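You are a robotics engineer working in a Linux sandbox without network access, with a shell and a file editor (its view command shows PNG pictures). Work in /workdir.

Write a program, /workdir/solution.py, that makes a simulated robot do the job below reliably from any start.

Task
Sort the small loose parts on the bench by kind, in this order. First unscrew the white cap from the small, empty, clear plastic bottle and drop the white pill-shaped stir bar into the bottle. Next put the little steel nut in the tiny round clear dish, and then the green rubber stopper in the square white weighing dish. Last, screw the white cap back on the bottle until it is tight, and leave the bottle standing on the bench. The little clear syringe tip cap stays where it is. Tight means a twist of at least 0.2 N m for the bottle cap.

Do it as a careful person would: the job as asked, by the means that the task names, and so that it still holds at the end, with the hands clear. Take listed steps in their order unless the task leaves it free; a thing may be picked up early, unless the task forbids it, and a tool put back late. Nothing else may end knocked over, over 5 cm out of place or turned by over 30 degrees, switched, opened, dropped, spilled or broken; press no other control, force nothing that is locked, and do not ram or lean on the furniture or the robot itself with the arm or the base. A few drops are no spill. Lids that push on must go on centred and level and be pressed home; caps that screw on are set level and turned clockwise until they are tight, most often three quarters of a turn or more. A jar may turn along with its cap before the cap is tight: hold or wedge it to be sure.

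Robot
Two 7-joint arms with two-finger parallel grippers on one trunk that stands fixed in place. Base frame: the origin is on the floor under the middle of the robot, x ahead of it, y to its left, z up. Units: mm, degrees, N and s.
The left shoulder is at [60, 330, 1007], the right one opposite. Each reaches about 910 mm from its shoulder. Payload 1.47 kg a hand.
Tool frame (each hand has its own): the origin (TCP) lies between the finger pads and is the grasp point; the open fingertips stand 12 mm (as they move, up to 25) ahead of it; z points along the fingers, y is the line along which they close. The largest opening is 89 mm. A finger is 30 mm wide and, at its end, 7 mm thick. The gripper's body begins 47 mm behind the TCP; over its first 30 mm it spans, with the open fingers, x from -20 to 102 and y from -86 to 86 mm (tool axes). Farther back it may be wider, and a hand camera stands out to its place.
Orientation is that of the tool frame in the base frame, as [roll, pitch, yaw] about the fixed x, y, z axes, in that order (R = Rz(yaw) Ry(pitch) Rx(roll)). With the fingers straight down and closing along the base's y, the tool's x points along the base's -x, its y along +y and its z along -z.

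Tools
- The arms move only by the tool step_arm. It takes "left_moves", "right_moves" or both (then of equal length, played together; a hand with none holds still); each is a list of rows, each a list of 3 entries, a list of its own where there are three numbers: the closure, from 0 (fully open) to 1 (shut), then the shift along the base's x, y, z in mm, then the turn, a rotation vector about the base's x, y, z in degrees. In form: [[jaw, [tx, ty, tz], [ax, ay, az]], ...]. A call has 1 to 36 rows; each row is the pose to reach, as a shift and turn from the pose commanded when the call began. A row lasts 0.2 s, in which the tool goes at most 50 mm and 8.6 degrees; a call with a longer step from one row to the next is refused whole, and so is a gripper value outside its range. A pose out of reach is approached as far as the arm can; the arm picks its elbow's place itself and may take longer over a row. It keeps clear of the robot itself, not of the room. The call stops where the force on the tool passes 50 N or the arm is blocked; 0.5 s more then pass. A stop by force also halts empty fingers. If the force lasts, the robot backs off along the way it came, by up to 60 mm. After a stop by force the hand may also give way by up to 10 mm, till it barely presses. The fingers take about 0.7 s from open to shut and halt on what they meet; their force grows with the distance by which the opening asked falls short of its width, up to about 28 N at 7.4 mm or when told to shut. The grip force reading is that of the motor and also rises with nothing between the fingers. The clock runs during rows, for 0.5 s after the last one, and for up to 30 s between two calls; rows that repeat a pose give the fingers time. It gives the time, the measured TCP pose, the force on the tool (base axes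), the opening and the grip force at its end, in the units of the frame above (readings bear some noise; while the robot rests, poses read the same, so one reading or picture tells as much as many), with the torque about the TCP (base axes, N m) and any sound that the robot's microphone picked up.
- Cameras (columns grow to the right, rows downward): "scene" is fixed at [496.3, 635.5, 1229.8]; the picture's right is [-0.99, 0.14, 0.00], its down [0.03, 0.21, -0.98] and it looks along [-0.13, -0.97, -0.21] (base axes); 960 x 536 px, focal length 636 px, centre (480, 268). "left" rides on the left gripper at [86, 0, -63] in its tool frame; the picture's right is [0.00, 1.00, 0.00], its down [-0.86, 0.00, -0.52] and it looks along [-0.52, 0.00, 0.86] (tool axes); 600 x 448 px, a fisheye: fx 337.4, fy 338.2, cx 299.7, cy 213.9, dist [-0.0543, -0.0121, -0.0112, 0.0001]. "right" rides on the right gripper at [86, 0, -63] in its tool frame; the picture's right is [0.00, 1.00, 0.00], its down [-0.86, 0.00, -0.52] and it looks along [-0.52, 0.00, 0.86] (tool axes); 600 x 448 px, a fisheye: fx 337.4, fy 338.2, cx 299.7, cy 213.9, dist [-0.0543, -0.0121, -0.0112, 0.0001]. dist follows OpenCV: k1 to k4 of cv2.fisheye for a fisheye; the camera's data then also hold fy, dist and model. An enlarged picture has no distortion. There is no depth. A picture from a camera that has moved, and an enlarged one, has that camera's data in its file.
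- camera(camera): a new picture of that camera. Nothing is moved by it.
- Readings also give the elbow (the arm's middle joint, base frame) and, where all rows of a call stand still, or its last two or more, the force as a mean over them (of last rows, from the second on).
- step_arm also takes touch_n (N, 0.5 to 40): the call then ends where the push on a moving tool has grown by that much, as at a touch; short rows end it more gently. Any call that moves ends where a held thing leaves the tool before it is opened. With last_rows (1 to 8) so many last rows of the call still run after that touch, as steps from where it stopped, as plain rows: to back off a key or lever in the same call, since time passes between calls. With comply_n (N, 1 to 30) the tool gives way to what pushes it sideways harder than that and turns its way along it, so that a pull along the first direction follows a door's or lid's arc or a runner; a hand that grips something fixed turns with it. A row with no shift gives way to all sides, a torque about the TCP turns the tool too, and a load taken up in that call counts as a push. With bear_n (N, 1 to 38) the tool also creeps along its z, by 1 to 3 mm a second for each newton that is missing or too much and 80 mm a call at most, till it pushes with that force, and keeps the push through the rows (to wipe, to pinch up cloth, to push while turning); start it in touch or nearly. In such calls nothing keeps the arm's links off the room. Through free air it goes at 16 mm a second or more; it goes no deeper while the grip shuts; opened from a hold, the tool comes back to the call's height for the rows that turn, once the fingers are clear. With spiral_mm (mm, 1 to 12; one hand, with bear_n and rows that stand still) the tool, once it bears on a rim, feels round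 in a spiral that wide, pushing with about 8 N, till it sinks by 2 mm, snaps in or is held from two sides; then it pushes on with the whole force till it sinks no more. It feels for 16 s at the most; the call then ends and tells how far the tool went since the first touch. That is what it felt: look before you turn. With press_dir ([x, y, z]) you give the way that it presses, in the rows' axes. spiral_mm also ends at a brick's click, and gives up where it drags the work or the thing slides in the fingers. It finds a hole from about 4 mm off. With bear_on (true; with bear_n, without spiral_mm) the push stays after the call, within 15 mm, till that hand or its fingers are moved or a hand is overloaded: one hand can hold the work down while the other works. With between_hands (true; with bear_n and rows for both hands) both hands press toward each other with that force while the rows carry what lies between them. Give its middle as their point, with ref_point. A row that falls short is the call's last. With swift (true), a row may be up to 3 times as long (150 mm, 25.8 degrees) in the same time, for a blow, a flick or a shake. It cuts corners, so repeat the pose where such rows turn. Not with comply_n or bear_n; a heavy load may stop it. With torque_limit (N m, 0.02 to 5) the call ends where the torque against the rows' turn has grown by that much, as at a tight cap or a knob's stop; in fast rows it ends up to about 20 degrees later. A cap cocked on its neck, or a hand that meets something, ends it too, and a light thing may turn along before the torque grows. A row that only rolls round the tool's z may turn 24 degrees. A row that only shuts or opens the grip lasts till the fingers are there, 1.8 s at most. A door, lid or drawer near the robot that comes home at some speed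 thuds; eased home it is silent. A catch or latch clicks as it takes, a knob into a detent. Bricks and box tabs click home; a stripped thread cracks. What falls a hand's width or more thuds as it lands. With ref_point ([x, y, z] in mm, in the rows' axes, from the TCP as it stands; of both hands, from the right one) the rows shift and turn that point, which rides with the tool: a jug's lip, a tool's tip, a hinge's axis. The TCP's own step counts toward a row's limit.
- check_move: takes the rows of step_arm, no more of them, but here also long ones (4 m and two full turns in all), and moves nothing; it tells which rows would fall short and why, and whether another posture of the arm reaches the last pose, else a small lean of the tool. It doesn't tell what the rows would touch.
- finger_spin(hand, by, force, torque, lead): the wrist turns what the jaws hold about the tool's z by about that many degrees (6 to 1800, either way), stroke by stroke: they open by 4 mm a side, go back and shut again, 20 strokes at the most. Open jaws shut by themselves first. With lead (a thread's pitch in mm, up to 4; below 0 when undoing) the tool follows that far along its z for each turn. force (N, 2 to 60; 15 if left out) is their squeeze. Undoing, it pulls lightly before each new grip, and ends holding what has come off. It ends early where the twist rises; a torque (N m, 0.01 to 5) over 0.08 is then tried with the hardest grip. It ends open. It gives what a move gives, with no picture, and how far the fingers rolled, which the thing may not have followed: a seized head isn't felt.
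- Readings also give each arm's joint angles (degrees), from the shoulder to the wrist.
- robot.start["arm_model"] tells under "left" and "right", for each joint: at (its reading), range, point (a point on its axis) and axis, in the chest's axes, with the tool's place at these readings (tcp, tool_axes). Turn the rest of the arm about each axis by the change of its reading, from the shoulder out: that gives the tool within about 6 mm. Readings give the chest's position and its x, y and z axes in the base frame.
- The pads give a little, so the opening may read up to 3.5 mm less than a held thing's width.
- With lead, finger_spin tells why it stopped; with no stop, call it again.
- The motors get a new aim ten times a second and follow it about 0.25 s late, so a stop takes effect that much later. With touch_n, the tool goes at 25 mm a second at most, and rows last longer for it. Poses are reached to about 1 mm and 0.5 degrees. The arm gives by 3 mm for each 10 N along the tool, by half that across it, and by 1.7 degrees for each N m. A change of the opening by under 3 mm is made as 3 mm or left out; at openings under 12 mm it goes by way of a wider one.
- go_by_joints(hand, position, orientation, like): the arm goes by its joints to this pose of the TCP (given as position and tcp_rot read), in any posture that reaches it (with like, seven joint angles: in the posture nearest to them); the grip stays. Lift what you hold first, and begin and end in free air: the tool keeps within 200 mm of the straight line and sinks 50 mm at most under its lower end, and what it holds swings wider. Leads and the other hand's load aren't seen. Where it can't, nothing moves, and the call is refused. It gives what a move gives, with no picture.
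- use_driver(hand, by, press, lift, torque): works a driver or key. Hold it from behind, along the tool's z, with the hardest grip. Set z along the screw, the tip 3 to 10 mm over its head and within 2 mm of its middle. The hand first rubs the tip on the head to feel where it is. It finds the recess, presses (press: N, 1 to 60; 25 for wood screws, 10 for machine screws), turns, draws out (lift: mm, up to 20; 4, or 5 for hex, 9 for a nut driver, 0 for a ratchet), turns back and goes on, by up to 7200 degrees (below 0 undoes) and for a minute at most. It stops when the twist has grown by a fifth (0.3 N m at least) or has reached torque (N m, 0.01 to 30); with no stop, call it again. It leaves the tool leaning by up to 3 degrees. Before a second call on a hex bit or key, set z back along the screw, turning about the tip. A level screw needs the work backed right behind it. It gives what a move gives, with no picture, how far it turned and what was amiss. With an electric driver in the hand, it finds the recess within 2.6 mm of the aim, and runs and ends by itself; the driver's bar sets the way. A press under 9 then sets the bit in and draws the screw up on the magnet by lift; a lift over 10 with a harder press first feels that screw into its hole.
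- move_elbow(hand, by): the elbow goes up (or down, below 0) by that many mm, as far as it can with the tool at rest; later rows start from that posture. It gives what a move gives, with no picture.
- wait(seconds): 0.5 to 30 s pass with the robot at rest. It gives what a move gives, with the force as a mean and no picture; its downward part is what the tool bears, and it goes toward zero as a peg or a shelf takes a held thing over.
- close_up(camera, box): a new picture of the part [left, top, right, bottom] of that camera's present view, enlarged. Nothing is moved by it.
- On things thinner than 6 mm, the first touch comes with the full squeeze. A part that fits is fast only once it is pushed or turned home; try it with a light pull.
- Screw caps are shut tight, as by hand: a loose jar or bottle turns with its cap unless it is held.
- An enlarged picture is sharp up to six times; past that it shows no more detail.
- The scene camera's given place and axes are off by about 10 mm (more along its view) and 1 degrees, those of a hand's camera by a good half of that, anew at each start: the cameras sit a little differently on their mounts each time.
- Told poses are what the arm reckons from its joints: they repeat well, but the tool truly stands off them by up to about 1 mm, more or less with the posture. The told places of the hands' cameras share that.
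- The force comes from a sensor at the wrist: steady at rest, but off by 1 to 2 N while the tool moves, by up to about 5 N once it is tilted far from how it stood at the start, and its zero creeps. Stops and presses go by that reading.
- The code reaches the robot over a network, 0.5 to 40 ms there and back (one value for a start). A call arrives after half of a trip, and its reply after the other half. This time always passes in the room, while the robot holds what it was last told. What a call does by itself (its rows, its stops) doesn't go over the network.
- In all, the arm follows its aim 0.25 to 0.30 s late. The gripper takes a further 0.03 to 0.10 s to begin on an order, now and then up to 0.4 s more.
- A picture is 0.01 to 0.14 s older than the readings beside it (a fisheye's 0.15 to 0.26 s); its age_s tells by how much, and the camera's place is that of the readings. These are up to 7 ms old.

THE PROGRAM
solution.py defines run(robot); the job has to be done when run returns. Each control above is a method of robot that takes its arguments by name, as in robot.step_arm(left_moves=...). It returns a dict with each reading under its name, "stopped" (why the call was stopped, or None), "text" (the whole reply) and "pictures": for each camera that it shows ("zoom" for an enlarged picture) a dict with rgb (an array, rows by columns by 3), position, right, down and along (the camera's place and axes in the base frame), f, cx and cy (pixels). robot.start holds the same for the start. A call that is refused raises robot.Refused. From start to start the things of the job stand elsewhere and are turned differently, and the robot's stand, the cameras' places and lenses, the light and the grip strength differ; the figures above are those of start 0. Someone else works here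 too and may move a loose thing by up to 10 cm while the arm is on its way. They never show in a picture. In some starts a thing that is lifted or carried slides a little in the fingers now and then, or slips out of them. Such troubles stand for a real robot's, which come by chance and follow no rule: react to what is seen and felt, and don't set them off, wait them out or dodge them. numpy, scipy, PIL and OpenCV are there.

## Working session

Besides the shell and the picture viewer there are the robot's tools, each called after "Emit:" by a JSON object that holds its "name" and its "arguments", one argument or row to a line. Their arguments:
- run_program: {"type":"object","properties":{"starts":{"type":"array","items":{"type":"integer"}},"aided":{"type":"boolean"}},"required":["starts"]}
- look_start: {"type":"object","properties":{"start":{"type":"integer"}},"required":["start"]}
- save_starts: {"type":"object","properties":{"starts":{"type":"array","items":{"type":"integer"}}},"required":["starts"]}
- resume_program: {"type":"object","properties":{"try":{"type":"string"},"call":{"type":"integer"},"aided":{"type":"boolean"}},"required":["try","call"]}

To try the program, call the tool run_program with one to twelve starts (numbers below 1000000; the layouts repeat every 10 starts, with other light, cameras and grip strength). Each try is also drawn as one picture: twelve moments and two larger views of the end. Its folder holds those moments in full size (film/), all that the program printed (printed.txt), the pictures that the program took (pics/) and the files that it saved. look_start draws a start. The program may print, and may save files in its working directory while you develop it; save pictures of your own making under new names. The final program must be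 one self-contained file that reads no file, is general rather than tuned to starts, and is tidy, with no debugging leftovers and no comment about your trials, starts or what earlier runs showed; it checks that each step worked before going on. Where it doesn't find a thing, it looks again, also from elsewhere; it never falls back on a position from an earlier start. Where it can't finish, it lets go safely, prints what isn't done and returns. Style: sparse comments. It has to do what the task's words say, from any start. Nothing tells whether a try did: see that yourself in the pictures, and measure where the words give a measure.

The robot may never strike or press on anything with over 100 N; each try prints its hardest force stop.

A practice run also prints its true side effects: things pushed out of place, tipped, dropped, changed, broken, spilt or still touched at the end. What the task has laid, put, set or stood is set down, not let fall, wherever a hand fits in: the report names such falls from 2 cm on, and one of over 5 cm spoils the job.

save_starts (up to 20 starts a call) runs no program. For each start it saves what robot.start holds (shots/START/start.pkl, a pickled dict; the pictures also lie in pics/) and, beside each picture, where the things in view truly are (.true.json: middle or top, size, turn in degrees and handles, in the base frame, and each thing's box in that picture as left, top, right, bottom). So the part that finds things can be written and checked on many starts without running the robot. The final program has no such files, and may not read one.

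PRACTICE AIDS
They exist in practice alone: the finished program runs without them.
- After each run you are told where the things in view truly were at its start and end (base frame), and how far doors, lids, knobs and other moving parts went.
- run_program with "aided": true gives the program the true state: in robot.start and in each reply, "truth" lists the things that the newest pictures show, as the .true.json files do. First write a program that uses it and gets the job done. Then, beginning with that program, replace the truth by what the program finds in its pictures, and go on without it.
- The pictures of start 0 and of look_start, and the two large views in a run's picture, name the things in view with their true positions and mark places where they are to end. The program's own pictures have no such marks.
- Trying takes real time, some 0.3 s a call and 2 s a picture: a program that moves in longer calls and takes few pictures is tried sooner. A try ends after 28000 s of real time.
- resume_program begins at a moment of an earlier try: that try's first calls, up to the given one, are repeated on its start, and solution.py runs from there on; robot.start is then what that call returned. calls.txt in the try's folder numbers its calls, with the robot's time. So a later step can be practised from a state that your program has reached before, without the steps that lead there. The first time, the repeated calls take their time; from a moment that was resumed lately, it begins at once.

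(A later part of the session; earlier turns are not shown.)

Emit:
{"name": "run_program", "arguments": {
  "starts": [109,110,121,122,123,124,125,126],
  "aided": true
}}

```text
start 109: the program ran to its end; ended at 340 s after 195 calls; force stops 0; side effects: none; picture: runs/020_start109/film.png
truly, at the start (base frame, mm): plastic bottle middle [434.0, -252.0, 954.0], turned 175.0 degrees; magnetic stir bar middle [581.0, -19.0, 904.0], turned -152.0 degrees; steel nut middle [479.0, 464.0, 902.0], turned -92.0 degrees; small clear dish middle [537.0, 93.0, 903.0], turned -115.0 degrees; rubber stopper middle [444.0, 26.0, 918.0], turned -32.0 degrees; weighing dish middle [587.0, -199.0, 913.0], turned 97.0 degrees; bottle cap middle [434.0, -252.0, 1002.0], turned 175.0 degrees; tube cap middle [491.0, 360.0, 993.0], turned -110.0 degrees; syringe tip cap middle [540.0, 178.0, 908.0], turned -90.0 degrees
truly, at the end (base frame, mm): plastic bottle middle [434.0, -254.0, 954.0], turned 173.0 degrees; magnetic stir bar middle [422.0, -256.0, 908.0], turned 7.0 degrees; small clear dish middle [537.0, 93.0, 903.0], turned -115.0 degrees; rubber stopper middle [588.0, -198.0, 922.0], turned -30.0 degrees; weighing dish middle [587.0, -199.0, 913.0], turned 97.0 degrees; tube cap middle [491.0, 360.0, 993.0], turned -110.0 degrees; sample tube middle [491.0, 360.0, 948.0], turned -110.0 degrees; glass beaker middle [558.0, 413.0, 945.0], turned -115.0 degrees; tweezers arm middle [465.0, -530.0, 905.0], turned to -0.0 degrees (shut 0.0, open 3.0); tweezers middle [465.0, -538.0, 901.0], turned -93.0 degrees; bottle cap middle [434.0, -254.0, 1002.0], turned -91.0 degrees; run key middle [664.0, 271.0, 945.0], slid to -0.0 (shut 0.0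, open 2.0); space key middle [631.0, -520.0, 918.0], slid to -0.0 (shut 0.0, open 1.0); z key middle [648.0, -435.0, 918.0], slid to -0.0 (shut 0.0, open 1.0); measuring cup middle [692.0, 555.0, 919.0], turned -90.0 degrees; laptop middle [648.0, -525.0, 910.0], turned -89.0 degrees
truly, parts that move: tweezers arm turns from 0 (shut) to 3 (open) degrees: -0 at the start, -0 to -0 on the way, -0 at the end; rate key slides from 0 (shut) to 2 (open) mm: -0 at the start, -0 to -0 on the way, -0 at the end; volume key slides from 0 (shut) to 2 (open) mm: -0 at the start, -0 to -0 on the way, -0 at the end; stop key slides from 0 (shut) to 2 (open) mm: -0 at the start, -0 to -0 on the way, -0 at the end; microtube lid turns from 0 (shut) to 130 (open) degrees: -0 at the start, -0 to -0 on the way, -0 at the end; microtube lid turns from 0 (shut) to 130 (open) degrees: -0 at the start, -0 to -0 on the way, -0 at the end; microtube lid turns from 0 (shut) to 130 (open) degrees: -0 at the start, -0 to -0 on the way, -0 at the end; microtube lid turns from 0 (shut) to 130 (open) degrees: -0 at the start, -0 to -0 on the way, -0 at the end
All done.

start 110: the program ran to its end; ended at 325 s after 192 calls; force stops 0; side effects: none; picture: runs/020_start110/film.png
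truly, at the start (base frame, mm): plastic bottle middle [449.0, -271.0, 954.0], turned 160.0 degrees; magnetic stir bar middle [540.0, -90.0, 904.0], turned -4.0 degrees; steel nut middle [561.0, 76.0, 902.0], turned 168.0 degrees; small clear dish middle [500.0, 31.0, 903.0], turned -115.0 degrees; rubber stopper middle [597.0, -102.0, 918.0], turned 109.0 degrees; weighing dish middle [511.0, -171.0, 913.0], turned -82.0 degrees; tube cap middle [491.0, 310.0, 993.0], turned -110.0 degrees; syringe tip cap middle [540.0, 128.0, 908.0], turned -90.0 degrees; bottle cap middle [449.0, -271.0, 1002.0], turned 160.0 degrees; sample tube middle [491.0, 310.0, 948.0], turned -110.0 degrees; run key middle [664.0, 221.0, 945.0], slid to -0.0 (shut 0.0, open 2.0); pump power switch middle [700.0, 108.0, 932.0], turned to 12.0 degrees (shut -12.0, open 12.0); stop key middle [664.0, 245.0, 945.0], slid to -0.0 (shut 0.0, open 2.0); volume key middle [664.0, 269.0, 945.0], slid to -0.0 (shut 0.0, open 2.0); glass beaker middle [558.0, 363.0, 945.0], turned -115.0 degrees; rate key middle [664.0, 293.0, 945.0], slid to -0.0 (shut 0.0, open 2.0)
truly, at the end (base frame, mm): plastic bottle middle [449.0, -274.0, 954.0], turned 158.0 degrees; magnetic stir bar middle [445.0, -288.0, 908.0], turned -88.0 degrees; steel nut middle [499.0, 32.0, 906.0], turned -144.0 degrees; small clear dish middle [500.0, 31.0, 903.0], turned -115.0 degrees; rubber stopper middle [511.0, -170.0, 922.0], turned 109.0 degrees; weighing dish middle [511.0, -171.0, 913.0], turned -82.0 degrees; tube cap middle [491.0, 310.0, 993.0], turned -110.0 degrees; sample tube middle [491.0, 310.0, 948.0], turned -110.0 degrees; glass beaker middle [558.0, 363.0, 945.0], turned -115.0 degrees; bottle cap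 middle [449.0, -274.0, 1002.0], turned -115.0 degrees; tweezers arm middle [465.0, -580.0, 905.0], turned to -0.0 degrees (shut 0.0, open 3.0); tweezers middle [465.0, -588.0, 901.0], turned -93.0 degrees; stop key middle [664.0, 245.0, 945.0], slid to -0.0 (shut 0.0, open 2.0); run key middle [664.0, 221.0, 945.0], slid to -0.0 (shut 0.0, open 2.0); syringe tip cap middle [540.0, 128.0, 908.0], turned -90.0 degrees; measuring cup middle [692.0, 505.0, 919.0], turned -90.0 degrees
truly, parts that move: run key slides from 0 (shut) to 2 (open) mm: -0 at the start, -0 to -0 on the way, -0 at the end; pump power switch turns from -12 (shut) to 12 (open) degrees: 12 at the start, 12 to 12 on the way, 12 at the end; stop key slides from 0 (shut) to 2 (open) mm: -0 at the start, -0 to -0 on the way, -0 at the end; volume key slides from 0 (shut) to 2 (open) mm: -0 at the start, -0 to -0 on the way, -0 at the end; rate key slides from 0 (shut) to 2 (open) mm: -0 at the start, -0 to -0 on the way, -0 at the end; tweezers arm turns from 0 (shut) to 3 (open) degrees: -0 at the start, -0 to -0 on the way, -0 at the end; microtube lid turns from 0 (shut) to 130 (open) degrees: -0 at the start, -0 to -0 on the way, -0 at the end; microtube lid turns from 0 (shut) to 130 (open) degrees: -0 at the start, -0 to -0 on the way, -0 at the end
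All done.

start 121: the program ran to its end; ended at 345 s after 195 calls; force stops 0; side effects: none; picture: runs/020_start121/film.png
truly, at the start (base frame, mm): plastic bottle middle [591.0, -176.0, 954.0], turned -67.0 degrees; magnetic stir bar middle [492.0, 177.0, 904.0], turned -110.0 degrees; steel nut middle [476.0, 334.0, 902.0], turned -66.0 degrees; small clear dish middle [489.0, -194.0, 903.0], turned 52.0 degrees; rubber stopper middle [477.0, -118.0, 918.0], turned 153.0 degrees; weighing dish middle [514.0, -293.0, 913.0], turned 99.0 degrees; tube cap middle [491.0, 260.0, 993.0], turned -110.0 degrees; bottle cap middle [591.0, -176.0, 1002.0], turned -67.0 degrees; sample tube middle [491.0, 260.0, 948.0], turned -110.0 degrees; syringe tip cap middle [540.0, 78.0, 908.0], turned -90.0 degrees; glass beaker middle [558.0, 313.0, 945.0], turned -115.0 degrees; run key middle [664.0, 171.0, 945.0], slid to -0.0 (shut 0.0, open 2.0); stop key middle [664.0, 195.0, 945.0], slid to -0.0 (shut 0.0, open 2.0); volume key middle [664.0, 219.0, 945.0], slid to -0.0 (shut 0.0, open 2.0); rate key middle [664.0, 243.0, 945.0], slid to -0.0 (shut 0.0, open 2.0); microtube middle [712.0, -247.0, 989.0], turned -12.0 degrees
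truly, at the end (base frame, mm): plastic bottle middle [588.0, -178.0, 954.0], turned -68.0 degrees; magnetic stir bar middle [592.0, -179.0, 908.0], turned 14.0 degrees; steel nut middle [489.0, -192.0, 906.0], turned 35.0 degrees; small clear dish middle [489.0, -194.0, 903.0], turned 52.0 degrees; rubber stopper middle [515.0, -292.0, 922.0], turned 153.0 degrees; weighing dish middle [515.0, -293.0, 913.0], turned 99.0 degrees; tube cap middle [491.0, 260.0, 993.0], turned -110.0 degrees; sample tube middle [491.0, 260.0, 948.0], turned -110.0 degrees; glass beaker middle [558.0, 313.0, 945.0], turned -115.0 degrees; tweezers arm middle [465.0, -630.0, 905.0], turned to -0.0 degrees (shut 0.0, open 3.0); tweezers middle [465.0, -638.0, 901.0], turned -92.0 degrees; rate key middle [664.0, 243.0, 945.0], slid to -0.0 (shut 0.0, open 2.0); measuring cup middle [692.0, 455.0, 919.0], turned -90.0 degrees; volume key middle [664.0, 219.0, 945.0], slid to -0.0 (shut 0.0, open 2.0); stop key middle [664.0, 195.0, 945.0], slid to -0.0 (shut 0.0, open 2.0); z key middle [648.0, -535.0, 918.0], slid to -0.0 (shut 0.0, open 1.0)
truly, parts that move: run key slides from 0 (shut) to 2 (open) mm: -0 at the start, -0 to -0 on the way, -0 at the end; stop key slides from 0 (shut) to 2 (open) mm: -0 at the start, -0 to -0 on the way, -0 at the end; volume key slides from 0 (shut) to 2 (open) mm: -0 at the start, -0 to -0 on the way, -0 at the end; rate key slides from 0 (shut) to 2 (open) mm: -0 at the start, -0 to -0 on the way, -0 at the end; tweezers arm turns from 0 (shut) to 3 (open) degrees: -0 at the start, -0 to -0 on the way, -0 at the end; z key slides from 0 (shut) to 1 (open) mm: -0 at the start, -0 to -0 on the way, -0 at the end; microtube lid turns from 0 (shut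) to 130 (open) degrees: -0 at the start, -0 to -0 on the way, -0 at the end; microtube lid turns from 0 (shut) to 130 (open) degrees: -0 at the start, -0 to -0 on the way, -0 at the end
All done.

start 122: the program ran to its end; ended at 360 s after 195 calls; force stops 0; side effects: none; picture: runs/020_start122/film.png
truly, at the start (base frame, mm): plastic bottle middle [604.0, -112.0, 954.0], turned -5.0 degrees; magnetic stir bar middle [439.0, 166.0, 904.0], turned 100.0 degrees; steel nut middle [418.0, 68.0, 902.0], turned -177.0 degrees; small clear dish middle [575.0, 42.0, 903.0], turned 86.0 degrees; rubber stopper middle [574.0, -21.0, 918.0], turned 108.0 degrees; weighing dish middle [581.0, -223.0, 913.0], turned 13.0 degrees; tube cap middle [491.0, 310.0, 993.0], turned -110.0 degrees; bottle cap middle [604.0, -112.0, 1002.0], turned -5.0 degrees; sample tube middle [491.0, 310.0, 948.0], turned -110.0 degrees; syringe tip cap middle [540.0, 128.0, 908.0], turned -90.0 degrees; microtube lid middle [712.0, -197.0, 1009.0], turned to -0.0 degrees (shut 0.0, open 130.0); microtube lid middle [714.0, -218.0, 1009.0], turned to -0.0 degrees (shut 0.0, open 130.0); microtube lid middle [715.0, -238.0, 1009.0], turned to -0.0 degrees (shut 0.0, open 130.0); glass beaker middle [558.0, 363.0, 945.0], turned -115.0 degrees; microtube middle [712.0, -197.0, 989.0], turned -12.0 degrees; run key middle [664.0, 221.0, 945.0], slid to -0.0 (shut 0.0, open 2.0)
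truly, at the end (base frame, mm): plastic bottle middle [605.0, -111.0, 954.0], turned -5.0 degrees; magnetic stir bar middle [596.0, -100.0, 908.0], turned 102.0 degrees; steel nut middle [576.0, 45.0, 906.0], turned 180.0 degrees; small clear dish middle [575.0, 42.0, 903.0], turned 86.0 degrees; rubber stopper middle [580.0, -223.0, 922.0], turned 128.0 degrees; weighing dish middle [581.0, -223.0, 913.0], turned 13.0 degrees; tube cap middle [491.0, 310.0, 993.0], turned -110.0 degrees; sample tube middle [491.0, 310.0, 948.0], turned -110.0 degrees; glass beaker middle [558.0, 363.0, 945.0], turned -115.0 degrees; tweezers arm middle [465.0, -580.0, 905.0], turned to -0.0 degrees (shut 0.0, open 3.0); tweezers middle [465.0, -588.0, 901.0], turned -92.0 degrees; rate key middle [664.0, 293.0, 945.0], slid to -0.0 (shut 0.0, open 2.0); volume key middle [664.0, 269.0, 945.0], slid to -0.0 (shut 0.0, open 2.0); stop key middle [664.0, 245.0, 945.0], slid to -0.0 (shut 0.0, open 2.0); run key middle [664.0, 221.0, 945.0], slid to -0.0 (shut 0.0, open 2.0); syringe tip cap middle [540.0, 128.0, 908.0], turned -90.0 degrees
truly, parts that move: microtube lid turns from 0 (shut) to 130 (open) degrees: -0 at the start, -0 to -0 on the way, -0 at the end; microtube lid turns from 0 (shut) to 130 (open) degrees: -0 at the start, -0 to -0 on the way, -0 at the end; microtube lid turns from 0 (shut) to 130 (open) degrees: -0 at the start, -0 to -0 on the way, -0 at the end; run key slides from 0 (shut) to 2 (open) mm: -0 at the start, -0 to -0 on the way, -0 at the end; tweezers arm turns from 0 (shut) to 3 (open) degrees: -0 at the start, -0 to -0 on the way, -0 at the end; rate key slides from 0 (shut) to 2 (open) mm: -0 at the start, -0 to -0 on the way, -0 at the end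; volume key slides from 0 (shut) to 2 (open) mm: -0 at the start, -0 to -0 on the way, -0 at the end; stop key slides from 0 (shut) to 2 (open) mm: -0 at the start, -0 to -0 on the way, -0 at the end
All done.

start 123: the program ran to its end; ended at 332 s after 194 calls; force stops 0; side effects: none; picture: runs/020_start123/film.png
truly, at the start (base frame, mm): plastic bottle middle [480.0, -59.0, 954.0], turned 93.0 degrees; magnetic stir bar middle [534.0, 220.0, 904.0], turned 160.0 degrees; steel nut middle [536.0, 408.0, 902.0], turned 62.0 degrees; small clear dish middle [656.0, -34.0, 903.0], turned -123.0 degrees; rubber stopper middle [542.0, 12.0, 918.0], turned -29.0 degrees; weighing dish middle [568.0, -172.0, 913.0], turned 92.0 degrees; bottle cap middle [480.0, -59.0, 1002.0], turned 93.0 degrees; tube cap middle [541.0, 310.0, 993.0], turned -110.0 degrees; sample tube middle [541.0, 310.0, 948.0], turned -110.0 degrees; syringe tip cap middle [590.0, 128.0, 908.0], turned -90.0 degrees; glass beaker middle [608.0, 363.0, 945.0], turned -115.0 degrees; microtube middle [762.0, -198.0, 989.0], turned -12.0 degrees
truly, at the end (base frame, mm): plastic bottle middle [481.0, -56.0, 954.0], turned 92.0 degrees; magnetic stir bar middle [479.0, -55.0, 913.0], turned 51.0 degrees; steel nut middle [655.0, -34.0, 906.0], turned -155.0 degrees; small clear dish middle [656.0, -34.0, 903.0], turned -123.0 degrees; rubber stopper middle [568.0, -173.0, 922.0], turned -29.0 degrees; weighing dish middle [568.0, -172.0, 913.0], turned 92.0 degrees; tube cap middle [541.0, 310.0, 993.0], turned -110.0 degrees; sample tube middle [541.0, 310.0, 948.0], turned -110.0 degrees; glass beaker middle [608.0, 363.0, 945.0], turned -115.0 degrees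; tweezers arm middle [515.0, -580.0, 905.0], turned to -0.0 degrees (shut 0.0, open 3.0); tweezers middle [515.0, -588.0, 901.0], turned -93.0 degrees; rate key middle [714.0, 293.0, 945.0], slid to -0.0 (shut 0.0, open 2.0); volume key middle [714.0, 269.0, 945.0], slid to -0.0 (shut 0.0, open 2.0); stop key middle [714.0, 245.0, 945.0], slid to -0.0 (shut 0.0, open 2.0); syringe tip cap middle [590.0, 128.0, 908.0], turned -90.0 degrees; run key middle [714.0, 221.0, 945.0], slid to -0.0 (shut 0.0, open 2.0)
truly, parts that move: tweezers arm turns from 0 (shut) to 3 (open) degrees: -0 at the start, -0 to -0 on the way, -0 at the end; rate key slides from 0 (shut) to 2 (open) mm: -0 at the start, -0 to -0 on the way, -0 at the end; volume key slides from 0 (shut) to 2 (open) mm: -0 at the start, -0 to -0 on the way, -0 at the end; stop key slides from 0 (shut) to 2 (open) mm: -0 at the start, -0 to -0 on the way, -0 at the end; run key slides from 0 (shut) to 2 (open) mm: -0 at the start, -0 to -0 on the way, -0 at the end; microtube lid turns from 0 (shut) to 130 (open) degrees: -0 at the start, -0 to -0 on the way, -0 at the end; microtube lid turns from 0 (shut) to 130 (open) degrees: -0 at the start, -0 to -0 on the way, -0 at the end; microtube lid turns from 0 (shut) to 130 (open) degrees: -0 at the start, -0 to -0 on the way, -0 at the end
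All done.

start 124: the program ran to its end; ended at 317 s after 192 calls; force stops 0; side effects: none; picture: runs/020_start124/film.png
truly, at the start (base frame, mm): plastic bottle middle [548.0, -162.0, 954.0], turned -68.0 degrees; magnetic stir bar middle [722.0, 56.0, 904.0], turned -78.0 degrees; steel nut middle [532.0, 54.0, 902.0], turned 54.0 degrees; small clear dish middle [599.0, 64.0, 903.0], turned -92.0 degrees; rubber stopper middle [510.0, 128.0, 918.0], turned 144.0 degrees; weighing dish middle [686.0, -73.0, 913.0], turned 37.0 degrees; bottle cap middle [548.0, -162.0, 1002.0], turned -68.0 degrees; tube cap middle [541.0, 360.0, 993.0], turned -110.0 degrees; microtube lid middle [762.0, -148.0, 1009.0], turned to -0.0 degrees (shut 0.0, open 130.0); microtube lid middle [764.0, -168.0, 1009.0], turned to -0.0 degrees (shut 0.0, open 130.0); microtube lid middle [765.0, -188.0, 1009.0], turned to -0.0 degrees (shut 0.0, open 130.0)
truly, at the end (base frame, mm): plastic bottle middle [549.0, -163.0, 954.0], turned -67.0 degrees; magnetic stir bar middle [548.0, -161.0, 913.0], turned 118.0 degrees; steel nut middle [600.0, 64.0, 906.0], turned 45.0 degrees; small clear dish middle [599.0, 64.0, 903.0], turned -92.0 degrees; rubber stopper middle [687.0, -74.0, 922.0], turned -176.0 degrees; weighing dish middle [686.0, -73.0, 913.0], turned 37.0 degrees; tube cap middle [541.0, 360.0, 993.0], turned -110.0 degrees; sample tube middle [541.0, 360.0, 948.0], turned -110.0 degrees; glass beaker middle [608.0, 413.0, 945.0], turned -115.0 degrees; tweezers arm middle [515.0, -530.0, 905.0], turned to -0.0 degrees (shut 0.0, open 3.0); tweezers middle [515.0, -538.0, 901.0], turned -93.0 degrees; syringe tip cap middle [590.0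, 178.0, 908.0], turned -90.0 degrees; rate key middle [714.0, 343.0, 945.0], slid to -0.0 (shut 0.0, open 2.0); volume key middle [714.0, 319.0, 945.0], slid to -0.0 (shut 0.0, open 2.0); stop key middle [714.0, 295.0, 945.0], slid to -0.0 (shut 0.0, open 2.0); run key middle [714.0, 271.0, 945.0], slid to -0.0 (shut 0.0, open 2.0)
truly, parts that move: microtube lid turns from 0 (shut) to 130 (open) degrees: -0 at the start, -0 to -0 on the way, -0 at the end; microtube lid turns from 0 (shut) to 130 (open) degrees: -0 at the start, -0 to -0 on the way, -0 at the end; microtube lid turns from 0 (shut) to 130 (open) degrees: -0 at the start, -0 to -0 on the way, -0 at the end; tweezers arm turns from 0 (shut) to 3 (open) degrees: -0 at the start, -0 to -0 on the way, -0 at the end; rate key slides from 0 (shut) to 2 (open) mm: -0 at the start, -0 to -0 on the way, -0 at the end; volume key slides from 0 (shut) to 2 (open) mm: -0 at the start, -0 to -0 on the way, -0 at the end; stop key slides from 0 (shut) to 2 (open) mm: -0 at the start, -0 to -0 on the way, -0 at the end; run key slides from 0 (shut) to 2 (open) mm: -0 at the start, -0 to -0 on the way, -0 at the end
All done.

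start 125: the program ran to its end; ended at 432 s after 240 calls; force stops 0; side effects: none; picture: runs/020_start125/film.png
truly, at the start (base frame, mm): plastic bottle middle [635.0, -88.0, 954.0], turned 116.0 degrees; magnetic stir bar middle [527.0, 165.0, 904.0], turned 48.0 degrees; steel nut middle [482.0, 245.0, 902.0], turned 57.0 degrees; small clear dish middle [506.0, -11.0, 903.0], turned -82.0 degrees; rubber stopper middle [497.0, -193.0, 918.0], turned 61.0 degrees; weighing dish middle [493.0, -360.0, 913.0], turned -104.0 degrees; bottle cap middle [635.0, -88.0, 1002.0], turned 116.0 degrees; tube cap middle [541.0, 310.0, 993.0], turned -110.0 degrees; syringe tip cap middle [590.0, 128.0, 908.0], turned -90.0 degrees; sample tube middle [541.0, 310.0, 948.0], turned -110.0 degrees
truly, at the end (base frame, mm): plastic bottle middle [637.0, -86.0, 954.0], turned 116.0 degrees; magnetic stir bar middle [625.0, -90.0, 908.0], turned -169.0 degrees; steel nut middle [507.0, -12.0, 906.0], turned 55.0 degrees; small clear dish middle [506.0, -11.0, 903.0], turned -82.0 degrees; rubber stopper middle [494.0, -361.0, 922.0], turned 61.0 degrees; weighing dish middle [493.0, -360.0, 913.0], turned -104.0 degrees; tube cap middle [541.0, 310.0, 993.0], turned -110.0 degrees; sample tube middle [541.0, 310.0, 948.0], turned -110.0 degrees; glass beaker middle [608.0, 363.0, 945.0], turned -115.0 degrees; tweezers arm middle [515.0, -580.0, 905.0], turned to -0.0 degrees (shut 0.0, open 3.0); tweezers middle [515.0, -588.0, 901.0], turned -93.0 degrees; rate key middle [714.0, 293.0, 945.0], slid to -0.0 (shut 0.0, open 2.0); volume key middle [714.0, 269.0, 945.0], slid to -0.0 (shut 0.0, open 2.0); syringe tip cap middle [590.0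, 128.0, 908.0], turned -90.0 degrees; stop key middle [714.0, 245.0, 945.0], slid to -0.0 (shut 0.0, open 2.0); run key middle [714.0, 221.0, 945.0], slid to -0.0 (shut 0.0, open 2.0)
truly, parts that move: tweezers arm turns from 0 (shut) to 3 (open) degrees: -0 at the start, -0 to -0 on the way, -0 at the end; rate key slides from 0 (shut) to 2 (open) mm: -0 at the start, -0 to -0 on the way, -0 at the end; volume key slides from 0 (shut) to 2 (open) mm: -0 at the start, -0 to -0 on the way, -0 at the end; stop key slides from 0 (shut) to 2 (open) mm: -0 at the start, -0 to -0 on the way, -0 at the end; run key slides from 0 (shut) to 2 (open) mm: -0 at the start, -0 to -0 on the way, -0 at the end; microtube lid turns from 0 (shut) to 130 (open) degrees: -0 at the start, -0 to -0 on the way, -0 at the end; microtube lid turns from 0 (shut) to 130 (open) degrees: -0 at the start, -0 to -0 on the way, -0 at the end; microtube lid turns from 0 (shut) to 130 (open) degrees: -0 at the start, -0 to -0 on the way, -0 at the end
the right hand fell short; trying again
All done.

start 126: the program ran to its end; ended at 328 s after 197 calls; force stops 0; side effects: none; picture: runs/020_start126/film.png
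truly, at the start (base frame, mm): plastic bottle middle [553.0, -168.0, 954.0], turned 103.0 degrees; magnetic stir bar middle [649.0, 78.0, 904.0], turned 109.0 degrees; steel nut middle [527.0, 176.0, 902.0], turned -176.0 degrees; small clear dish middle [671.0, -99.0, 903.0], turned 75.0 degrees; rubber stopper middle [505.0, 9.0, 918.0], turned 150.0 degrees; weighing dish middle [558.0, -294.0, 913.0], turned -127.0 degrees; tube cap middle [541.0, 310.0, 993.0], turned -110.0 degrees; sample tube middle [541.0, 310.0, 948.0], turned -110.0 degrees; syringe tip cap middle [590.0, 128.0, 908.0], turned -90.0 degrees; bottle cap middle [553.0, -168.0, 1002.0], turned 103.0 degrees; glass beaker middle [608.0, 363.0, 945.0], turned -115.0 degrees; run key middle [714.0, 221.0, 945.0], slid to -0.0 (shut 0.0, open 2.0); stop key middle [714.0, 245.0, 945.0], slid to -0.0 (shut 0.0, open 2.0)
truly, at the end (base frame, mm): plastic bottle middle [555.0, -165.0, 954.0], turned 104.0 degrees; magnetic stir bar middle [543.0, -154.0, 908.0], turned -48.0 degrees; steel nut middle [671.0, -98.0, 906.0], turned 177.0 degrees; small clear dish middle [671.0, -99.0, 903.0], turned 75.0 degrees; rubber stopper middle [558.0, -294.0, 922.0], turned 150.0 degrees; weighing dish middle [558.0, -294.0, 913.0], turned -127.0 degrees; tube cap middle [541.0, 310.0, 993.0], turned -110.0 degrees; sample tube middle [541.0, 310.0, 948.0], turned -110.0 degrees; glass beaker middle [608.0, 363.0, 945.0], turned -115.0 degrees; tweezers arm middle [515.0, -580.0, 905.0], turned to -0.0 degrees (shut 0.0, open 3.0); tweezers middle [515.0, -588.0, 901.0], turned -92.0 degrees; rate key middle [714.0, 293.0, 945.0], slid to -0.0 (shut 0.0, open 2.0); volume key middle [714.0, 269.0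, 945.0], slid to -0.0 (shut 0.0, open 2.0); stop key middle [714.0, 245.0, 945.0], slid to -0.0 (shut 0.0, open 2.0); syringe tip cap middle [590.0, 128.0, 908.0], turned -90.0 degrees; run key middle [714.0, 221.0, 945.0], slid to -0.0 (shut 0.0, open 2.0)
truly, parts that move: run key slides from 0 (shut) to 2 (open) mm: -0 at the start, -0 to -0 on the way, -0 at the end; stop key slides from 0 (shut) to 2 (open) mm: -0 at the start, -0 to -0 on the way, -0 at the end; tweezers arm turns from 0 (shut) to 3 (open) degrees: -0 at the start, -0 to -0 on the way, -0 at the end; rate key slides from 0 (shut) to 2 (open) mm: -0 at the start, -0 to -0 on the way, -0 at the end; volume key slides from 0 (shut) to 2 (open) mm: -0 at the start, -0 to -0 on the way, -0 at the end; microtube lid turns from 0 (shut) to 130 (open) degrees: -0 at the start, -0 to -0 on the way, -0 at the end; microtube lid turns from 0 (shut) to 130 (open) degrees: -0 at the start, -0 to -0 on the way, -0 at the end; microtube lid turns from 0 (shut) to 130 (open) degrees: -0 at the start, -0 to -0 on the way, -0 at the end
All done.
```

```bash
cd /workdir; python3 dg.py 020; sed -n '/^put(nut/,/^put(stopper/p' runs/020_start109/trace.txt | cut -c1-150 | tail -24; grep -B7 -A3 '!!!' runs/020_start125/trace.txt | cut -c1-170
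```

```text
== 020_start109 calls 195 capped.50 bar.48 bottle.31 nut.41 dish.63 stopper.68 tray.67 cap.50
== 020_start110 calls 192 capped.50 bar.48 bottle.32 nut.55 dish.50 stopper.68 tray.62 cap.53
== 020_start121 calls 195 capped.42 bar.60 bottle.34 nut.52 dish.67 stopper.68 tray.58 cap.56
   80 pick(r,bar) MOVED ~ plastic bottle [588.0, -178.0, 954.0] yaw -67.0 tilt 0
== 020_start122 calls 195 capped.40 bar.57 bottle.32 nut.48 dish.54 stopper.68 tray.76 cap.46
== 020_start123 calls 194 capped.45 bar.60 bottle.34 nut.51 dish.73 stopper.65 tray.79 cap.51
== 020_start124 calls 192 capped.47 bar.60 bottle.37 nut.55 dish.59 stopper.69 tray.76 cap.56
== 020_start125 calls 240 capped.49 bar.54 bottle.34 nut.55 dish.68 stopper.67 tray.67 cap.49
   164 !!! the right hand fell short
== 020_start126 calls 197 capped.47 bar.61 bottle.38 nut.58 dish.63 stopper.65 tray.82 cap.50
    86 t165.2 st l [481.5, 464.3, 1084.3] az150 ln0 g26.5 F[-0.3, 0.0, 0.4] Tz-0.01   
  #18 sight(l,nut) half 110 -> moved 3.7 score 0.66 [478.  464.2] upright turn 0 err [-1.   0.2]
    89 t171.8 st l [477.4, 465.0, 974.7] az150 ln0 g26.5 F[-0.3, 0.0, 0.5] Tz-0.02 {'touch_n': 8}  
  #19 sight(l,nut) half 30 -> moved 0.6 score 0.64 [477.6 464.6] upright turn 0 err [-1.4  0.6]
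    92 t174.2 st l [481.4, 463.2, 961.0] az150 ln4 g26.5 F[-0.1, -0.4, 0.3] Tz0.0 {'touch_n': 8}  
    93 t176.5 st l [481.9, 462.5, 926.0] az150 ln4 g26.5 F[0.1, -0.4, 1.0] Tz-0.01 {'touch_n': 2} stopped in row 1 (left hand): the force on the tool 
    94 t177.2 st l [481.8, 462.5, 926.0] az150 ln4 g26.5 F[-0.1, -0.3, 0.8] Tz0.0   
    95 t178.6 st l [481.8, 462.5, 926.0] az150 ln4 g10.8 F[-0.1, -0.3, 0.6] Tz0.0   
set_down(l,dish)
    96 t182.4 st l [539.0, 91.7, 1084.9] az70 ln0 g10.8 F[0.0, -0.1, 0.5] Tz0.0   
        ~ steel nut [540.0, 96.0, 1062.0] yaw -171.0 tilt 4
  #20 sight(l,dish) half 110 -> moved 2.3 score 0.63 [537.8  94. ] upright turn 0 err [0.8 1. ]
    99 t185.3 st l [535.4, 87.5, 951.3] az70 ln0 g10.8 F[-0.3, -0.3, 0.6] Tz-0.01   
        ~ steel nut [537.0, 92.0, 928.0] yaw -171.0 tilt 4
    100 t186.5 st l [535.5, 88.1, 933.7] az70 ln0 g10.8 F[-0.3, -0.3, 0.4] Tz0.0 {'touch_n': 2}  
        ~ steel nut [537.0, 93.0, 910.0] yaw -170.0 tilt 4
    101 t187.7 st l [535.4, 88.1, 933.6] az70 ln0 g19.6 F[-0.4, -0.2, 0.4] Tz0.0   
        ~ steel nut [536.0, 91.0, 906.0] yaw -168.0 tilt 0
    102 t189.4 st l [535.1, 88.2, 998.8] az70 ln0 g19.6 F[-0.4, -0.4, 0.5] Tz0.0   
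    103 t193.6 st l [492.0, 116.5, 1086.8] az-26 ln25 g19.6 F[-0.4, -0.6, 0.6] Tz0.03   
  #21 sight(l,dish) half 45 -> moved 2.6 score 0.73 [538.   91.4] upright turn 0 err [ 1.  -1.6]
    106 t195.8 st l [492.0, 116.5, 1086.7] az-26 ln25 g19.6 F[-0.3, -0.7, 0.5] Tz0.03   
  #22 sight(l,nut) half 45 -> moved 4.7 score 0.41 [536.8  89.4] upright turn 0 err [ 0.8 -1.6]
put(stopper,tray)
        ~ magnetic stir bar [625.0, -86.0, 908.0] yaw -168.0 tilt 177
        ~ bottle cap [637.0, -82.0, 1004.0] yaw 7.0 tilt 1
    163 t304.4 st r [643.3, -88.1, 1020.1] az-36 ln0 g43.9 F[0.2, -0.1, -0.9] Tz0.01   
        ~ plastic bottle [636.0, -87.0, 955.0] yaw 116.0 tilt 0
        ~ magnetic stir bar [624.0, -90.0, 908.0] yaw -169.0 tilt 178
        ~ bottle cap [636.0, -87.0, 1004.0] yaw 7.0 tilt 0
    164 t306.8 st r [640.1, -78.9, 1020.0] az25 ln0 g43.9 F[0.1, -1.1, -1.3] Tz-0.01   
!!! the right hand fell short
recover()
    165 t308.2 st r [641.1, -78.6, 1084.9] az24 ln0 g43.9 F[0.3, -0.2, -1.2] Tz0.0   
screw_on()
```

```bash
cd /workdir && sed -n '/^screw_on/,$p' runs/020_start125/trace.txt | grep -v '^        ~' | cut -c1-175 | sed -n '1,5p;22,48p' ; grep -n '^ *16[2-5]\b' runs/020_start125/calls.txt | cut -c1-300
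```

```text
screw_on()
seat_cap()
hold_bottle(bottle)
    131 t230.4 st r [330.0, -500.0, 1180.0] az90 ln0 g34.0 F[0.1, 0.3, -0.6] Tz0.0   
    132 t231.9 st l [389.5, 274.9, 1155.0] az-60 ln0 g88.8 F[0.0, 0.4, -0.2] Tz0.0   
    149 t265.2 st r [637.3, -86.5, 1100.0] az24 ln0 g32.9 F[0.6, 0.1, -0.5] Tz0.0   
  #31 sight(r,bottle) half 12 -> moved 0.6 score 0.34 [637.1 -87.3] upright turn 0 err [ 1.1 -0.3]
    152 t267.7 st r [636.7, -87.2, 1053.5] az24 ln0 g32.9 F[0.1, -0.3, -1.3] Tz0.0   
    153 t269.2 st r [637.0, -87.2, 1039.2] az24 ln0 g32.9 F[0.5, -0.2, -1.6] Tz0.0 {'touch_n': 3} stopped in row 1 (right hand): the force on the tool changed by as much as wa
    154 t287.4 st r [641.9, -83.8, 1024.9] az24 ln0 g32.9 F[-5.0, 1.0, 4.2] Tz-0.02 {'bear_n': 6, 'spiral_mm': 5}  ['the right tool went since the first touch: [5.0, 2.8, 0.1]
    155 t289.5 st r [640.7, -83.5, 1025.3] az24 ln0 g43.9 F[0.4, 0.0, -0.5] Tz0.0   
    156 t290.5 st r [643.9, -87.1, 1020.0] az23 ln0 g43.9 F[0.2, -0.4, -0.6] Tz0.0   
    157 t291.7 st r [643.6, -84.7, 1020.8] az24 ln0 g32.9 F[-1.2, 2.0, -0.6] Tz-0.03   
    158 t293.9 st r [644.3, -89.2, 1020.0] az-35 ln0 g32.9 F[-3.3, -3.2, 4.4] Tz0.06 {'bear_n': 4, 'torque_limit': 0.15}  
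    159 t296.4 st r [643.3, -91.1, 1020.0] az-35 ln0 g43.9 F[0.4, -0.3, -0.5] Tz0.0   
    160 t298.8 st r [641.4, -81.2, 1020.3] az24 ln0 g43.9 F[0.5, -0.1, -0.5] Tz0.01   
    161 t300.1 st r [642.5, -82.8, 1020.6] az24 ln0 g32.9 F[1.9, -2.6, -0.9] Tz0.05   
    162 t302.3 st r [643.0, -86.3, 1020.2] az-36 ln1 g32.9 F[1.9, -7.0, 3.1] Tz0.06 {'bear_n': 4, 'torque_limit': 0.15}  
    163 t304.4 st r [643.3, -88.1, 1020.1] az-36 ln0 g43.9 F[0.2, -0.1, -0.9] Tz0.01   
    164 t306.8 st r [640.1, -78.9, 1020.0] az25 ln0 g43.9 F[0.1, -1.1, -1.3] Tz-0.01   
!!! the right hand fell short
recover()
    165 t308.2 st r [641.1, -78.6, 1084.9] az24 ln0 g43.9 F[0.3, -0.2, -1.2] Tz0.0   
screw_on()
take_cap_off()
hold_bottle(capped)
over_bottle(capped)
    166 t311.2 st r [636.9, -87.5, 1084.8] az-36 ln0 g48.0 F[0.1, -0.6, -1.5] Tz0.0   
  #32 sight(r,capped) half 12 -> moved 1.2 score 0.49 [636.1 -86.7] upright turn 0 err [0.1 0.3]
    169 t315.4 st r [636.1, -86.9, 1021.7] az-36 ln0 g48.0 F[0.7, 0.0, -1.1] Tz0.0 {'touch_n': 4}  
    170 t317.0 st r [636.1, -86.8, 1021.8] az-36 ln0 g43.9 F[0.5, -0.1, -1.1] Tz0.0   
    171 t317.9 st r [636.1, -86.8, 1021.8] az-36 ln0 g43.9 F[0.6, -0.1, -1.1] Tz0.0   
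162:162 302.3 s step_arm
163:163 304.4 s step_arm
164:164 306.8 s step_arm
165:165 308.2 s step_arm
```

```bash
cd /workdir && grep -h 'spiral' runs/0{13,14,15,17,18,20}*/trace.txt | cut -c1-60,130-420; grep -c . runs/020_start125/trace.txt; sed -n '/^screw_on/,$p' runs/020_start125/trace.txt | sed -n '/ 149 t/,/ 159 t/p' | grep -v 'stir bar' | cut -c1-110;  sed -n '/^screw_on/,$p' runs/020_start125/trace.txt | sed -n '/^pick/,/ 149 t/p' | cut -c1-120; echo; for r in runs/020*; do grep -A12 'r,bottle) half 12' $r/trace.txt | grep -m1 -A3 "touch_n': 3" | grep -v stir| cut -c1-75 | head -2; done
```

```text
    133 t223.4 st r [451.2, -270.8, 1025.2] az8 ln0 g32.8 F[(right hand): it sank and bears again, or is held from two sides; the commanded pose is now the measured one ['the right tool went since the first touch: [1.5, -1.0, -14.5]']
    128 t226.9 st r [591.8, -174.2, 1024.9] az2 ln0 g32.3 F[ (right hand): it sank and bears again, or is held from two sides; the commanded pose is now the measured one ['the right tool went since the first touch: [0.6, -0.1, -14.5]']
    129 t231.6 st r [605.2, -111.8, 1024.5] az6 ln0 g32.3 F[ (right hand): it sank and bears again, or is held from two sides; the commanded pose is now the measured one ['the right tool went since the first touch: [0.4, -2.7, -14.6]']
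    127 t232.1 st r [482.3, -55.4, 1024.6] az23 ln0 g32.7 F[right hand): it sank and bears again, or is held from two sides; the commanded pose is now the measured one ['the right tool went since the first touch: [1.3, 0.5, -14.7]']
    129 t223.0 st r [635.5, -86.3, 1025.1] az24 ln0 g32.4 F[3 (right hand): it sank and bears again, or is held from two sides; the commanded pose is now the measured one ['the right tool went since the first touch: [1.2, 1.5, -14.7]']
    155 t252.9 st r [555.5, -168.0, 1025.0] az15 ln0 g32.6 F (right hand): it sank and bears again, or is held from two sides; the commanded pose is now the measured one ['the right tool went since the first touch: [1.3, -1.2, -14.6]']
    155 t261.6 st r [494.0, -126.8, 1025.2] az13 ln0 g32.8 F3 (right hand): it sank and bears again, or is held from two sides; the commanded pose is now the measured one ['the right tool went since the first touch: [1.7, -1.8, -14.6]']
    152 t255.3 st r [606.1, -112.1, 1021.1] az6 ln0 g32.9 F[(right hand): it sank and bears again, or is held from two sides; the commanded pose is now the measured one ['the right tool went since the first touch: [1.5, -1.5, -14.5]']
    168 t269.9 st r [481.4, -59.9, 1025.0] az17 ln0 g32.9 F[(right hand): it sank and bears again, or is held from two sides; the commanded pose is now the measured one ['the right tool went since the first touch: [2.0, -1.1, -14.6]']
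    181 t299.1 st r [551.6, -161.7, 1025.2] az15 ln0 g32.5 F (right hand): it sank and bears again, or is held from two sides; the commanded pose is now the measured one ['the right tool went since the first touch: [1.4, -1.3, -14.5]']
    206 t335.8 st r [450.3, -271.1, 1025.5] az8 ln0 g32.6 F[ (right hand): it sank and bears again, or is held from two sides; the commanded pose is now the measured one ['the right tool went since the first touch: [0.0, -1.7, -14.5]']
    155 t279.1 st r [434.3, -253.1, 1024.8] az3 ln0 g32.8 F[(right hand): it sank and bears again, or is held from two sides; the commanded pose is now the measured one ['the right tool went since the first touch: [0.6, 1.4, -14.6]']
    157 t283.6 st r [590.0, -178.2, 1024.7] az1 ln0 g32.8 F[ 3 (right hand): it sank and bears again, or is held from two sides; the commanded pose is now the measured one ['the right tool went since the first touch: [2.3, -0.3, -14.6]']
    157 t297.0 st r [602.6, -111.1, 1024.8] az21 ln0 g32.8 Fol went since the first touch: [-1.9, 0.3, 0.0]']
    156 t274.2 st r [481.2, -56.1, 1022.5] az17 ln0 g32.4 F[(right hand): it sank and bears again, or is held from two sides; the commanded pose is now the measured one ['the right tool went since the first touch: [0.3, 1.5, -14.6]']
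    154 t287.4 st r [641.9, -83.8, 1024.9] az24 ln0 g32.9 F[ol went since the first touch: [5.0, 2.8, 0.1]']
    200 t365.9 st r [636.2, -86.1, 1024.5] az24 ln0 g32.4 F[ 3 (right hand): it sank and bears again, or is held from two sides; the commanded pose is now the measured one ['the right tool went since the first touch: [-1.2, 1.2, -14.6]']
282
    149 t265.2 st r [637.3, -86.5, 1100.0] az24 ln0 g32.9 F[0.6, 0.1, -0.5] Tz0.0   
        ~ bottle cap [636.0, -87.0, 1080.0] yaw 110.0 tilt 0
  #31 sight(r,bottle) half 12 -> moved 0.6 score 0.34 [637.1 -87.3] upright turn 0 err [ 1.1 -0.3]
    152 t267.7 st r [636.7, -87.2, 1053.5] az24 ln0 g32.9 F[0.1, -0.3, -1.3] Tz0.0   
        ~ bottle cap [635.0, -88.0, 1033.0] yaw 110.0 tilt 0
    153 t269.2 st r [637.0, -87.2, 1039.2] az24 ln0 g32.9 F[0.5, -0.2, -1.6] Tz0.0 {'touch_n': 3} stopped in r
        ~ bottle cap [636.0, -88.0, 1019.0] yaw 110.0 tilt 0
    154 t287.4 st r [641.9, -83.8, 1024.9] az24 ln0 g32.9 F[-5.0, 1.0, 4.2] Tz-0.02 {'bear_n': 6, 'spiral_mm':
        ~ plastic bottle [640.0, -84.0, 955.0] yaw 116.0 tilt 0
        ~ bottle cap [641.0, -84.0, 1005.0] yaw 110.0 tilt 0
    155 t289.5 st r [640.7, -83.5, 1025.3] az24 ln0 g43.9 F[0.4, 0.0, -0.5] Tz0.0   
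        ~ plastic bottle [636.0, -87.0, 955.0] yaw 116.0 tilt 0
        ~ bottle cap [636.0, -87.0, 1005.0] yaw 110.0 tilt 0
    156 t290.5 st r [643.9, -87.1, 1020.0] az23 ln0 g43.9 F[0.2, -0.4, -0.6] Tz0.0   
    157 t291.7 st r [643.6, -84.7, 1020.8] az24 ln0 g32.9 F[-1.2, 2.0, -0.6] Tz-0.03   
    158 t293.9 st r [644.3, -89.2, 1020.0] az-35 ln0 g32.9 F[-3.3, -3.2, 4.4] Tz0.06 {'bear_n': 4, 'torque_lim
        ~ plastic bottle [638.0, -85.0, 955.0] yaw 116.0 tilt 0
        ~ bottle cap [638.0, -85.0, 1004.0] yaw 50.0 tilt 0
    159 t296.4 st r [643.3, -91.1, 1020.0] az-35 ln0 g43.9 F[0.4, -0.3, -0.5] Tz0.0   
pick(r,cap)
    140 t248.7 st r [574.8, -249.1, 1084.9] az40 ln0 g49.9 F[0.2, 0.2, -0.8] Tz0.0   
  #29 sight(r,cap) half 110 -> moved 0.8 score 0.70 [ 576. -250.] upright turn 0 err [2. 0.]
    143 t256.0 st r [575.3, -249.7, 981.2] az40 ln0 g49.9 F[0.3, 0.1, -0.8] Tz0.0 {'touch_n': 8}  
  #30 sight(r,cap) half 30 -> moved 0.3 score 0.49 [ 576.2 -250.2] upright turn 0 err [ 2.2 -0.2]
    146 t258.9 st r [576.2, -250.2, 965.6] az40 ln0 g49.9 F[0.4, 0.2, -1.1] Tz0.01 {'touch_n': 8}  
    147 t260.9 st r [575.6, -250.3, 930.8] az40 ln0 g49.9 F[0.4, -0.2, -0.8] Tz0.0 {'touch_n': 3}  
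    148 t262.2 st r [575.7, -250.1, 930.8] az40 ln0 g32.9 F[0.3, -0.2, -0.9] Tz0.0   
hold_bottle(bottle)
over_bottle(bottle)
    149 t265.2 st r [637.3, -86.5, 1100.0] az24 ln0 g32.9 F[0.6, 0.1, -0.5] Tz0.0   

    154 t274.5 st r [433.6, -254.7, 1039.6] az3 ln0 g32.8 F[-0.3, -0.1, 1.0
        ~ bottle cap [433.0, -255.0, 1020.0] yaw 175.0 tilt 0
    153 t264.6 st r [449.2, -273.7, 1025.0] az8 ln0 g32.9 F[0.1, 1.1, -0.4]
        ~ bottle cap [449.0, -274.0, 1005.0] yaw 151.0 tilt 0
    156 t278.1 st r [587.3, -178.1, 1039.8] az1 ln0 g32.8 F[-0.1, 0.0, 0.5]
        ~ bottle cap [586.0, -178.0, 1020.0] yaw -137.0 tilt 0
    156 t278.9 st r [604.0, -111.1, 1039.4] az21 ln0 g32.8 F[-0.3, -0.4, 0.
        ~ bottle cap [604.0, -111.0, 1019.0] yaw -179.0 tilt 0
    155 t269.7 st r [480.5, -57.7, 1037.0] az17 ln0 g32.4 F[0.0, 0.3, 0.9] 
        ~ bottle cap [480.0, -58.0, 1020.0] yaw 20.0 tilt 0
    154 t253.0 st r [550.1, -163.6, 1024.9] az15 ln0 g32.8 F[0.6, 0.1, 0.4]
        ~ bottle cap [548.0, -164.0, 1005.0] yaw -126.0 tilt 0
    153 t269.2 st r [637.0, -87.2, 1039.2] az24 ln0 g32.9 F[0.5, -0.2, -1.6
        ~ bottle cap [636.0, -88.0, 1019.0] yaw 110.0 tilt 0
    156 t264.5 st r [557.8, -164.6, 1024.9] az15 ln0 g32.6 F[0.4, 0.1, 0.3]
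        ~ bottle cap [555.0, -165.0, 1005.0] yaw -24.0 tilt 0grep: runs/018*/trace.txt: No such file or directory
```

```bash
cd /workdir && sed -n '/ 199 t/,$p' runs/020_start125/trace.txt | grep -v '^        ~' | cut -c1-140 | head -32; grep ' 154 t' runs/020_start125/trace.txt | cut -c100-700; sed -n '/ 156 t/,$p' runs/020_start122/trace.txt | grep -v '^        ~' | cut -c1-100 | head -14
```

```text
    199 t359.6 st r [637.4, -87.1, 1039.4] az24 ln0 g32.4 F[0.6, -0.1, -0.4] Tz0.01 {'touch_n': 3} stopped in row 1 (right hand): the force 
    200 t365.9 st r [636.2, -86.1, 1024.5] az24 ln0 g32.4 F[0.5, -1.6, -0.2] Tz-0.01 {'bear_n': 6, 'spiral_mm': 5} stopped in row 3 (right h
    201 t367.0 st r [636.9, -85.9, 1024.4] az24 ln0 g43.6 F[0.8, -0.5, -1.0] Tz0.01   
    202 t368.0 st r [636.9, -85.9, 1024.5] az24 ln0 g43.6 F[0.7, -0.4, -0.9] Tz0.01   
    203 t369.2 st r [636.8, -85.8, 1024.5] az24 ln0 g32.4 F[0.8, -0.3, -1.0] Tz0.0   
    204 t370.6 st r [636.8, -86.1, 1023.6] az-36 ln0 g32.4 F[-1.6, -1.0, 5.4] Tz0.02 {'bear_n': 4, 'torque_limit': 0.15}  
    205 t372.2 st r [636.8, -86.0, 1023.7] az-36 ln0 g43.6 F[0.6, -0.4, -0.9] Tz0.0   
    206 t374.6 st r [636.1, -86.1, 1019.5] az24 ln0 g43.6 F[0.2, -0.3, -0.9] Tz0.01   
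    207 t375.7 st r [636.1, -86.2, 1019.6] az25 ln0 g32.9 F[0.5, -0.4, -0.8] Tz0.01   
    208 t377.1 st r [636.2, -85.1, 1018.9] az-36 ln0 g32.9 F[-1.0, -1.0, 4.3] Tz0.04 {'bear_n': 4, 'torque_limit': 0.15}  
    209 t378.7 st r [636.0, -85.2, 1019.0] az-36 ln0 g43.9 F[0.4, -0.5, -0.9] Tz0.01   
    210 t381.1 st r [636.4, -87.0, 1019.8] az25 ln0 g43.9 F[0.3, -0.1, -0.9] Tz0.01   
    211 t382.5 st r [636.3, -86.5, 1019.7] az25 ln0 g32.9 F[-0.1, 0.6, -0.6] Tz0.0   
    212 t383.8 st r [636.1, -86.2, 1018.8] az-35 ln0 g32.9 F[-0.8, 0.2, 4.6] Tz0.04 {'bear_n': 4, 'torque_limit': 0.15}  
    213 t385.4 st r [636.1, -86.0, 1019.0] az-35 ln0 g43.6 F[0.2, -0.4, -0.9] Tz0.01   
    214 t387.8 st r [636.4, -87.6, 1019.3] az24 ln0 g43.6 F[0.5, -0.6, -0.8] Tz0.01   
    215 t389.0 st r [636.0, -86.6, 1018.9] az24 ln0 g32.4 F[0.2, 0.6, -0.6] Tz0.03   
    216 t391.2 st r [636.1, -85.7, 1018.3] az-36 ln0 g32.4 F[-0.6, 0.0, 4.1] Tz0.03 {'bear_n': 4, 'torque_limit': 0.15}  
    217 t392.8 st r [636.0, -85.7, 1018.4] az-36 ln0 g43.6 F[0.9, -0.5, -0.8] Tz0.0   
    218 t395.2 st r [636.7, -87.0, 1018.6] az24 ln0 g43.6 F[0.2, -0.3, -1.4] Tz0.0   
    219 t396.4 st r [636.2, -86.6, 1018.6] az24 ln0 g32.9 F[0.2, 0.6, -0.6] Tz0.02   
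    220 t397.6 st r [636.1, -86.7, 1018.4] az12 ln0 g32.9 F[0.7, 0.6, -0.3] Tz-0.21 {'bear_n': 4, 'torque_limit': 0.15} stopped in row 3 (ri
    221 t398.8 st r [636.1, -86.7, 1018.4] az12 ln0 g43.9 F[0.2, -0.4, -0.8] Tz0.01   
    222 t399.9 st r [636.8, -85.8, 1022.1] az24 ln0 g43.9 F[0.5, -0.1, -0.9] Tz0.01   
    223 t401.1 st r [637.0, -86.0, 1022.2] az24 ln0 g32.4 F[0.9, -1.1, -0.3] Tz0.01   
tighten()
    224 t402.1 st r [636.6, -86.1, 1022.2] az23 ln0 g32.4 F[1.3, -1.2, -0.5] Tz0.22   
    225 t403.1 st r [636.7, -86.2, 1022.2] az21 ln0 g32.4 F[1.2, -1.0, -1.0] Tz0.24   
    226 t404.1 st r [636.8, -86.2, 1022.2] az19 ln0 g32.4 F[1.1, -1.1, -0.8] Tz0.28   
    227 t405.0 st r [636.3, -86.1, 1022.2] az17 ln0 g32.4 F[1.6, -1.6, -1.0] Tz0.31   
    228 t406.0 st r [636.6, -86.3, 1022.2] az15 ln0 g32.4 F[1.6, -1.3, -0.9] Tz0.34   
    229 t407.0 st r [636.7, -86.3, 1022.2] az13 ln0 g32.4 F[1.1, -0.9, -0.5] Tz0.36   
spiral_mm': 5}  ['the right tool went since the first touch: [5.0, 2.8, 0.1]']
    156 t278.9 st r [604.0, -111.1, 1039.4] az21 ln0 g32.8 F[-0.3, -0.4, 0.5] Tz-0.02 {'touch_n': 3}
    157 t297.0 st r [602.6, -111.1, 1024.8] az21 ln0 g32.8 F[2.6, -5.0, 7.0] Tz0.02 {'bear_n': 6, 's
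    158 t299.1 st r [603.3, -111.9, 1025.2] az21 ln1 g43.6 F[-0.4, -0.4, 0.2] Tz-0.01   
    159 t300.0 st r [601.0, -107.3, 1020.2] az21 ln0 g43.9 F[-0.6, -0.2, -0.2] Tz0.0   
    160 t301.2 st r [602.1, -110.6, 1021.2] az21 ln0 g32.4 F[2.9, -3.4, 1.2] Tz-0.02   
    161 t303.6 st r [601.9, -109.0, 1020.7] az-39 ln1 g32.4 F[3.3, -1.6, 3.7] Tz0.0 {'bear_n': 4, 't
    162 t305.6 st r [602.2, -110.3, 1020.8] az-39 ln1 g43.6 F[-0.3, -0.3, 0.3] Tz-0.01   
    163 t307.9 st r [601.6, -109.5, 1020.2] az22 ln0 g43.6 F[-0.4, -0.2, 0.2] Tz-0.01   
    164 t309.1 st r [602.5, -111.4, 1021.0] az21 ln1 g32.4 F[1.2, -2.6, 1.0] Tz-0.01   
    165 t311.2 st r [602.0, -110.1, 1020.5] az-39 ln0 g32.4 F[0.6, -0.7, 3.0] Tz0.0 {'bear_n': 4, 't
    166 t312.8 st r [602.2, -110.3, 1020.4] az-39 ln0 g43.6 F[-0.5, -0.2, 0.5] Tz-0.01   
    167 t315.2 st r [601.3, -110.3, 1020.8] az22 ln0 g43.6 F[-0.4, -0.4, 0.3] Tz-0.01   
    168 t316.5 st r [602.2, -111.6, 1021.2] az21 ln0 g32.8 F[0.8, -2.5, 0.5] Tz-0.01   
    169 t317.8 st r [601.7, -109.7, 1020.8] az-39 ln0 g32.8 F[1.2, -0.6, 4.5] Tz0.01 {'bear_n': 4, '
```

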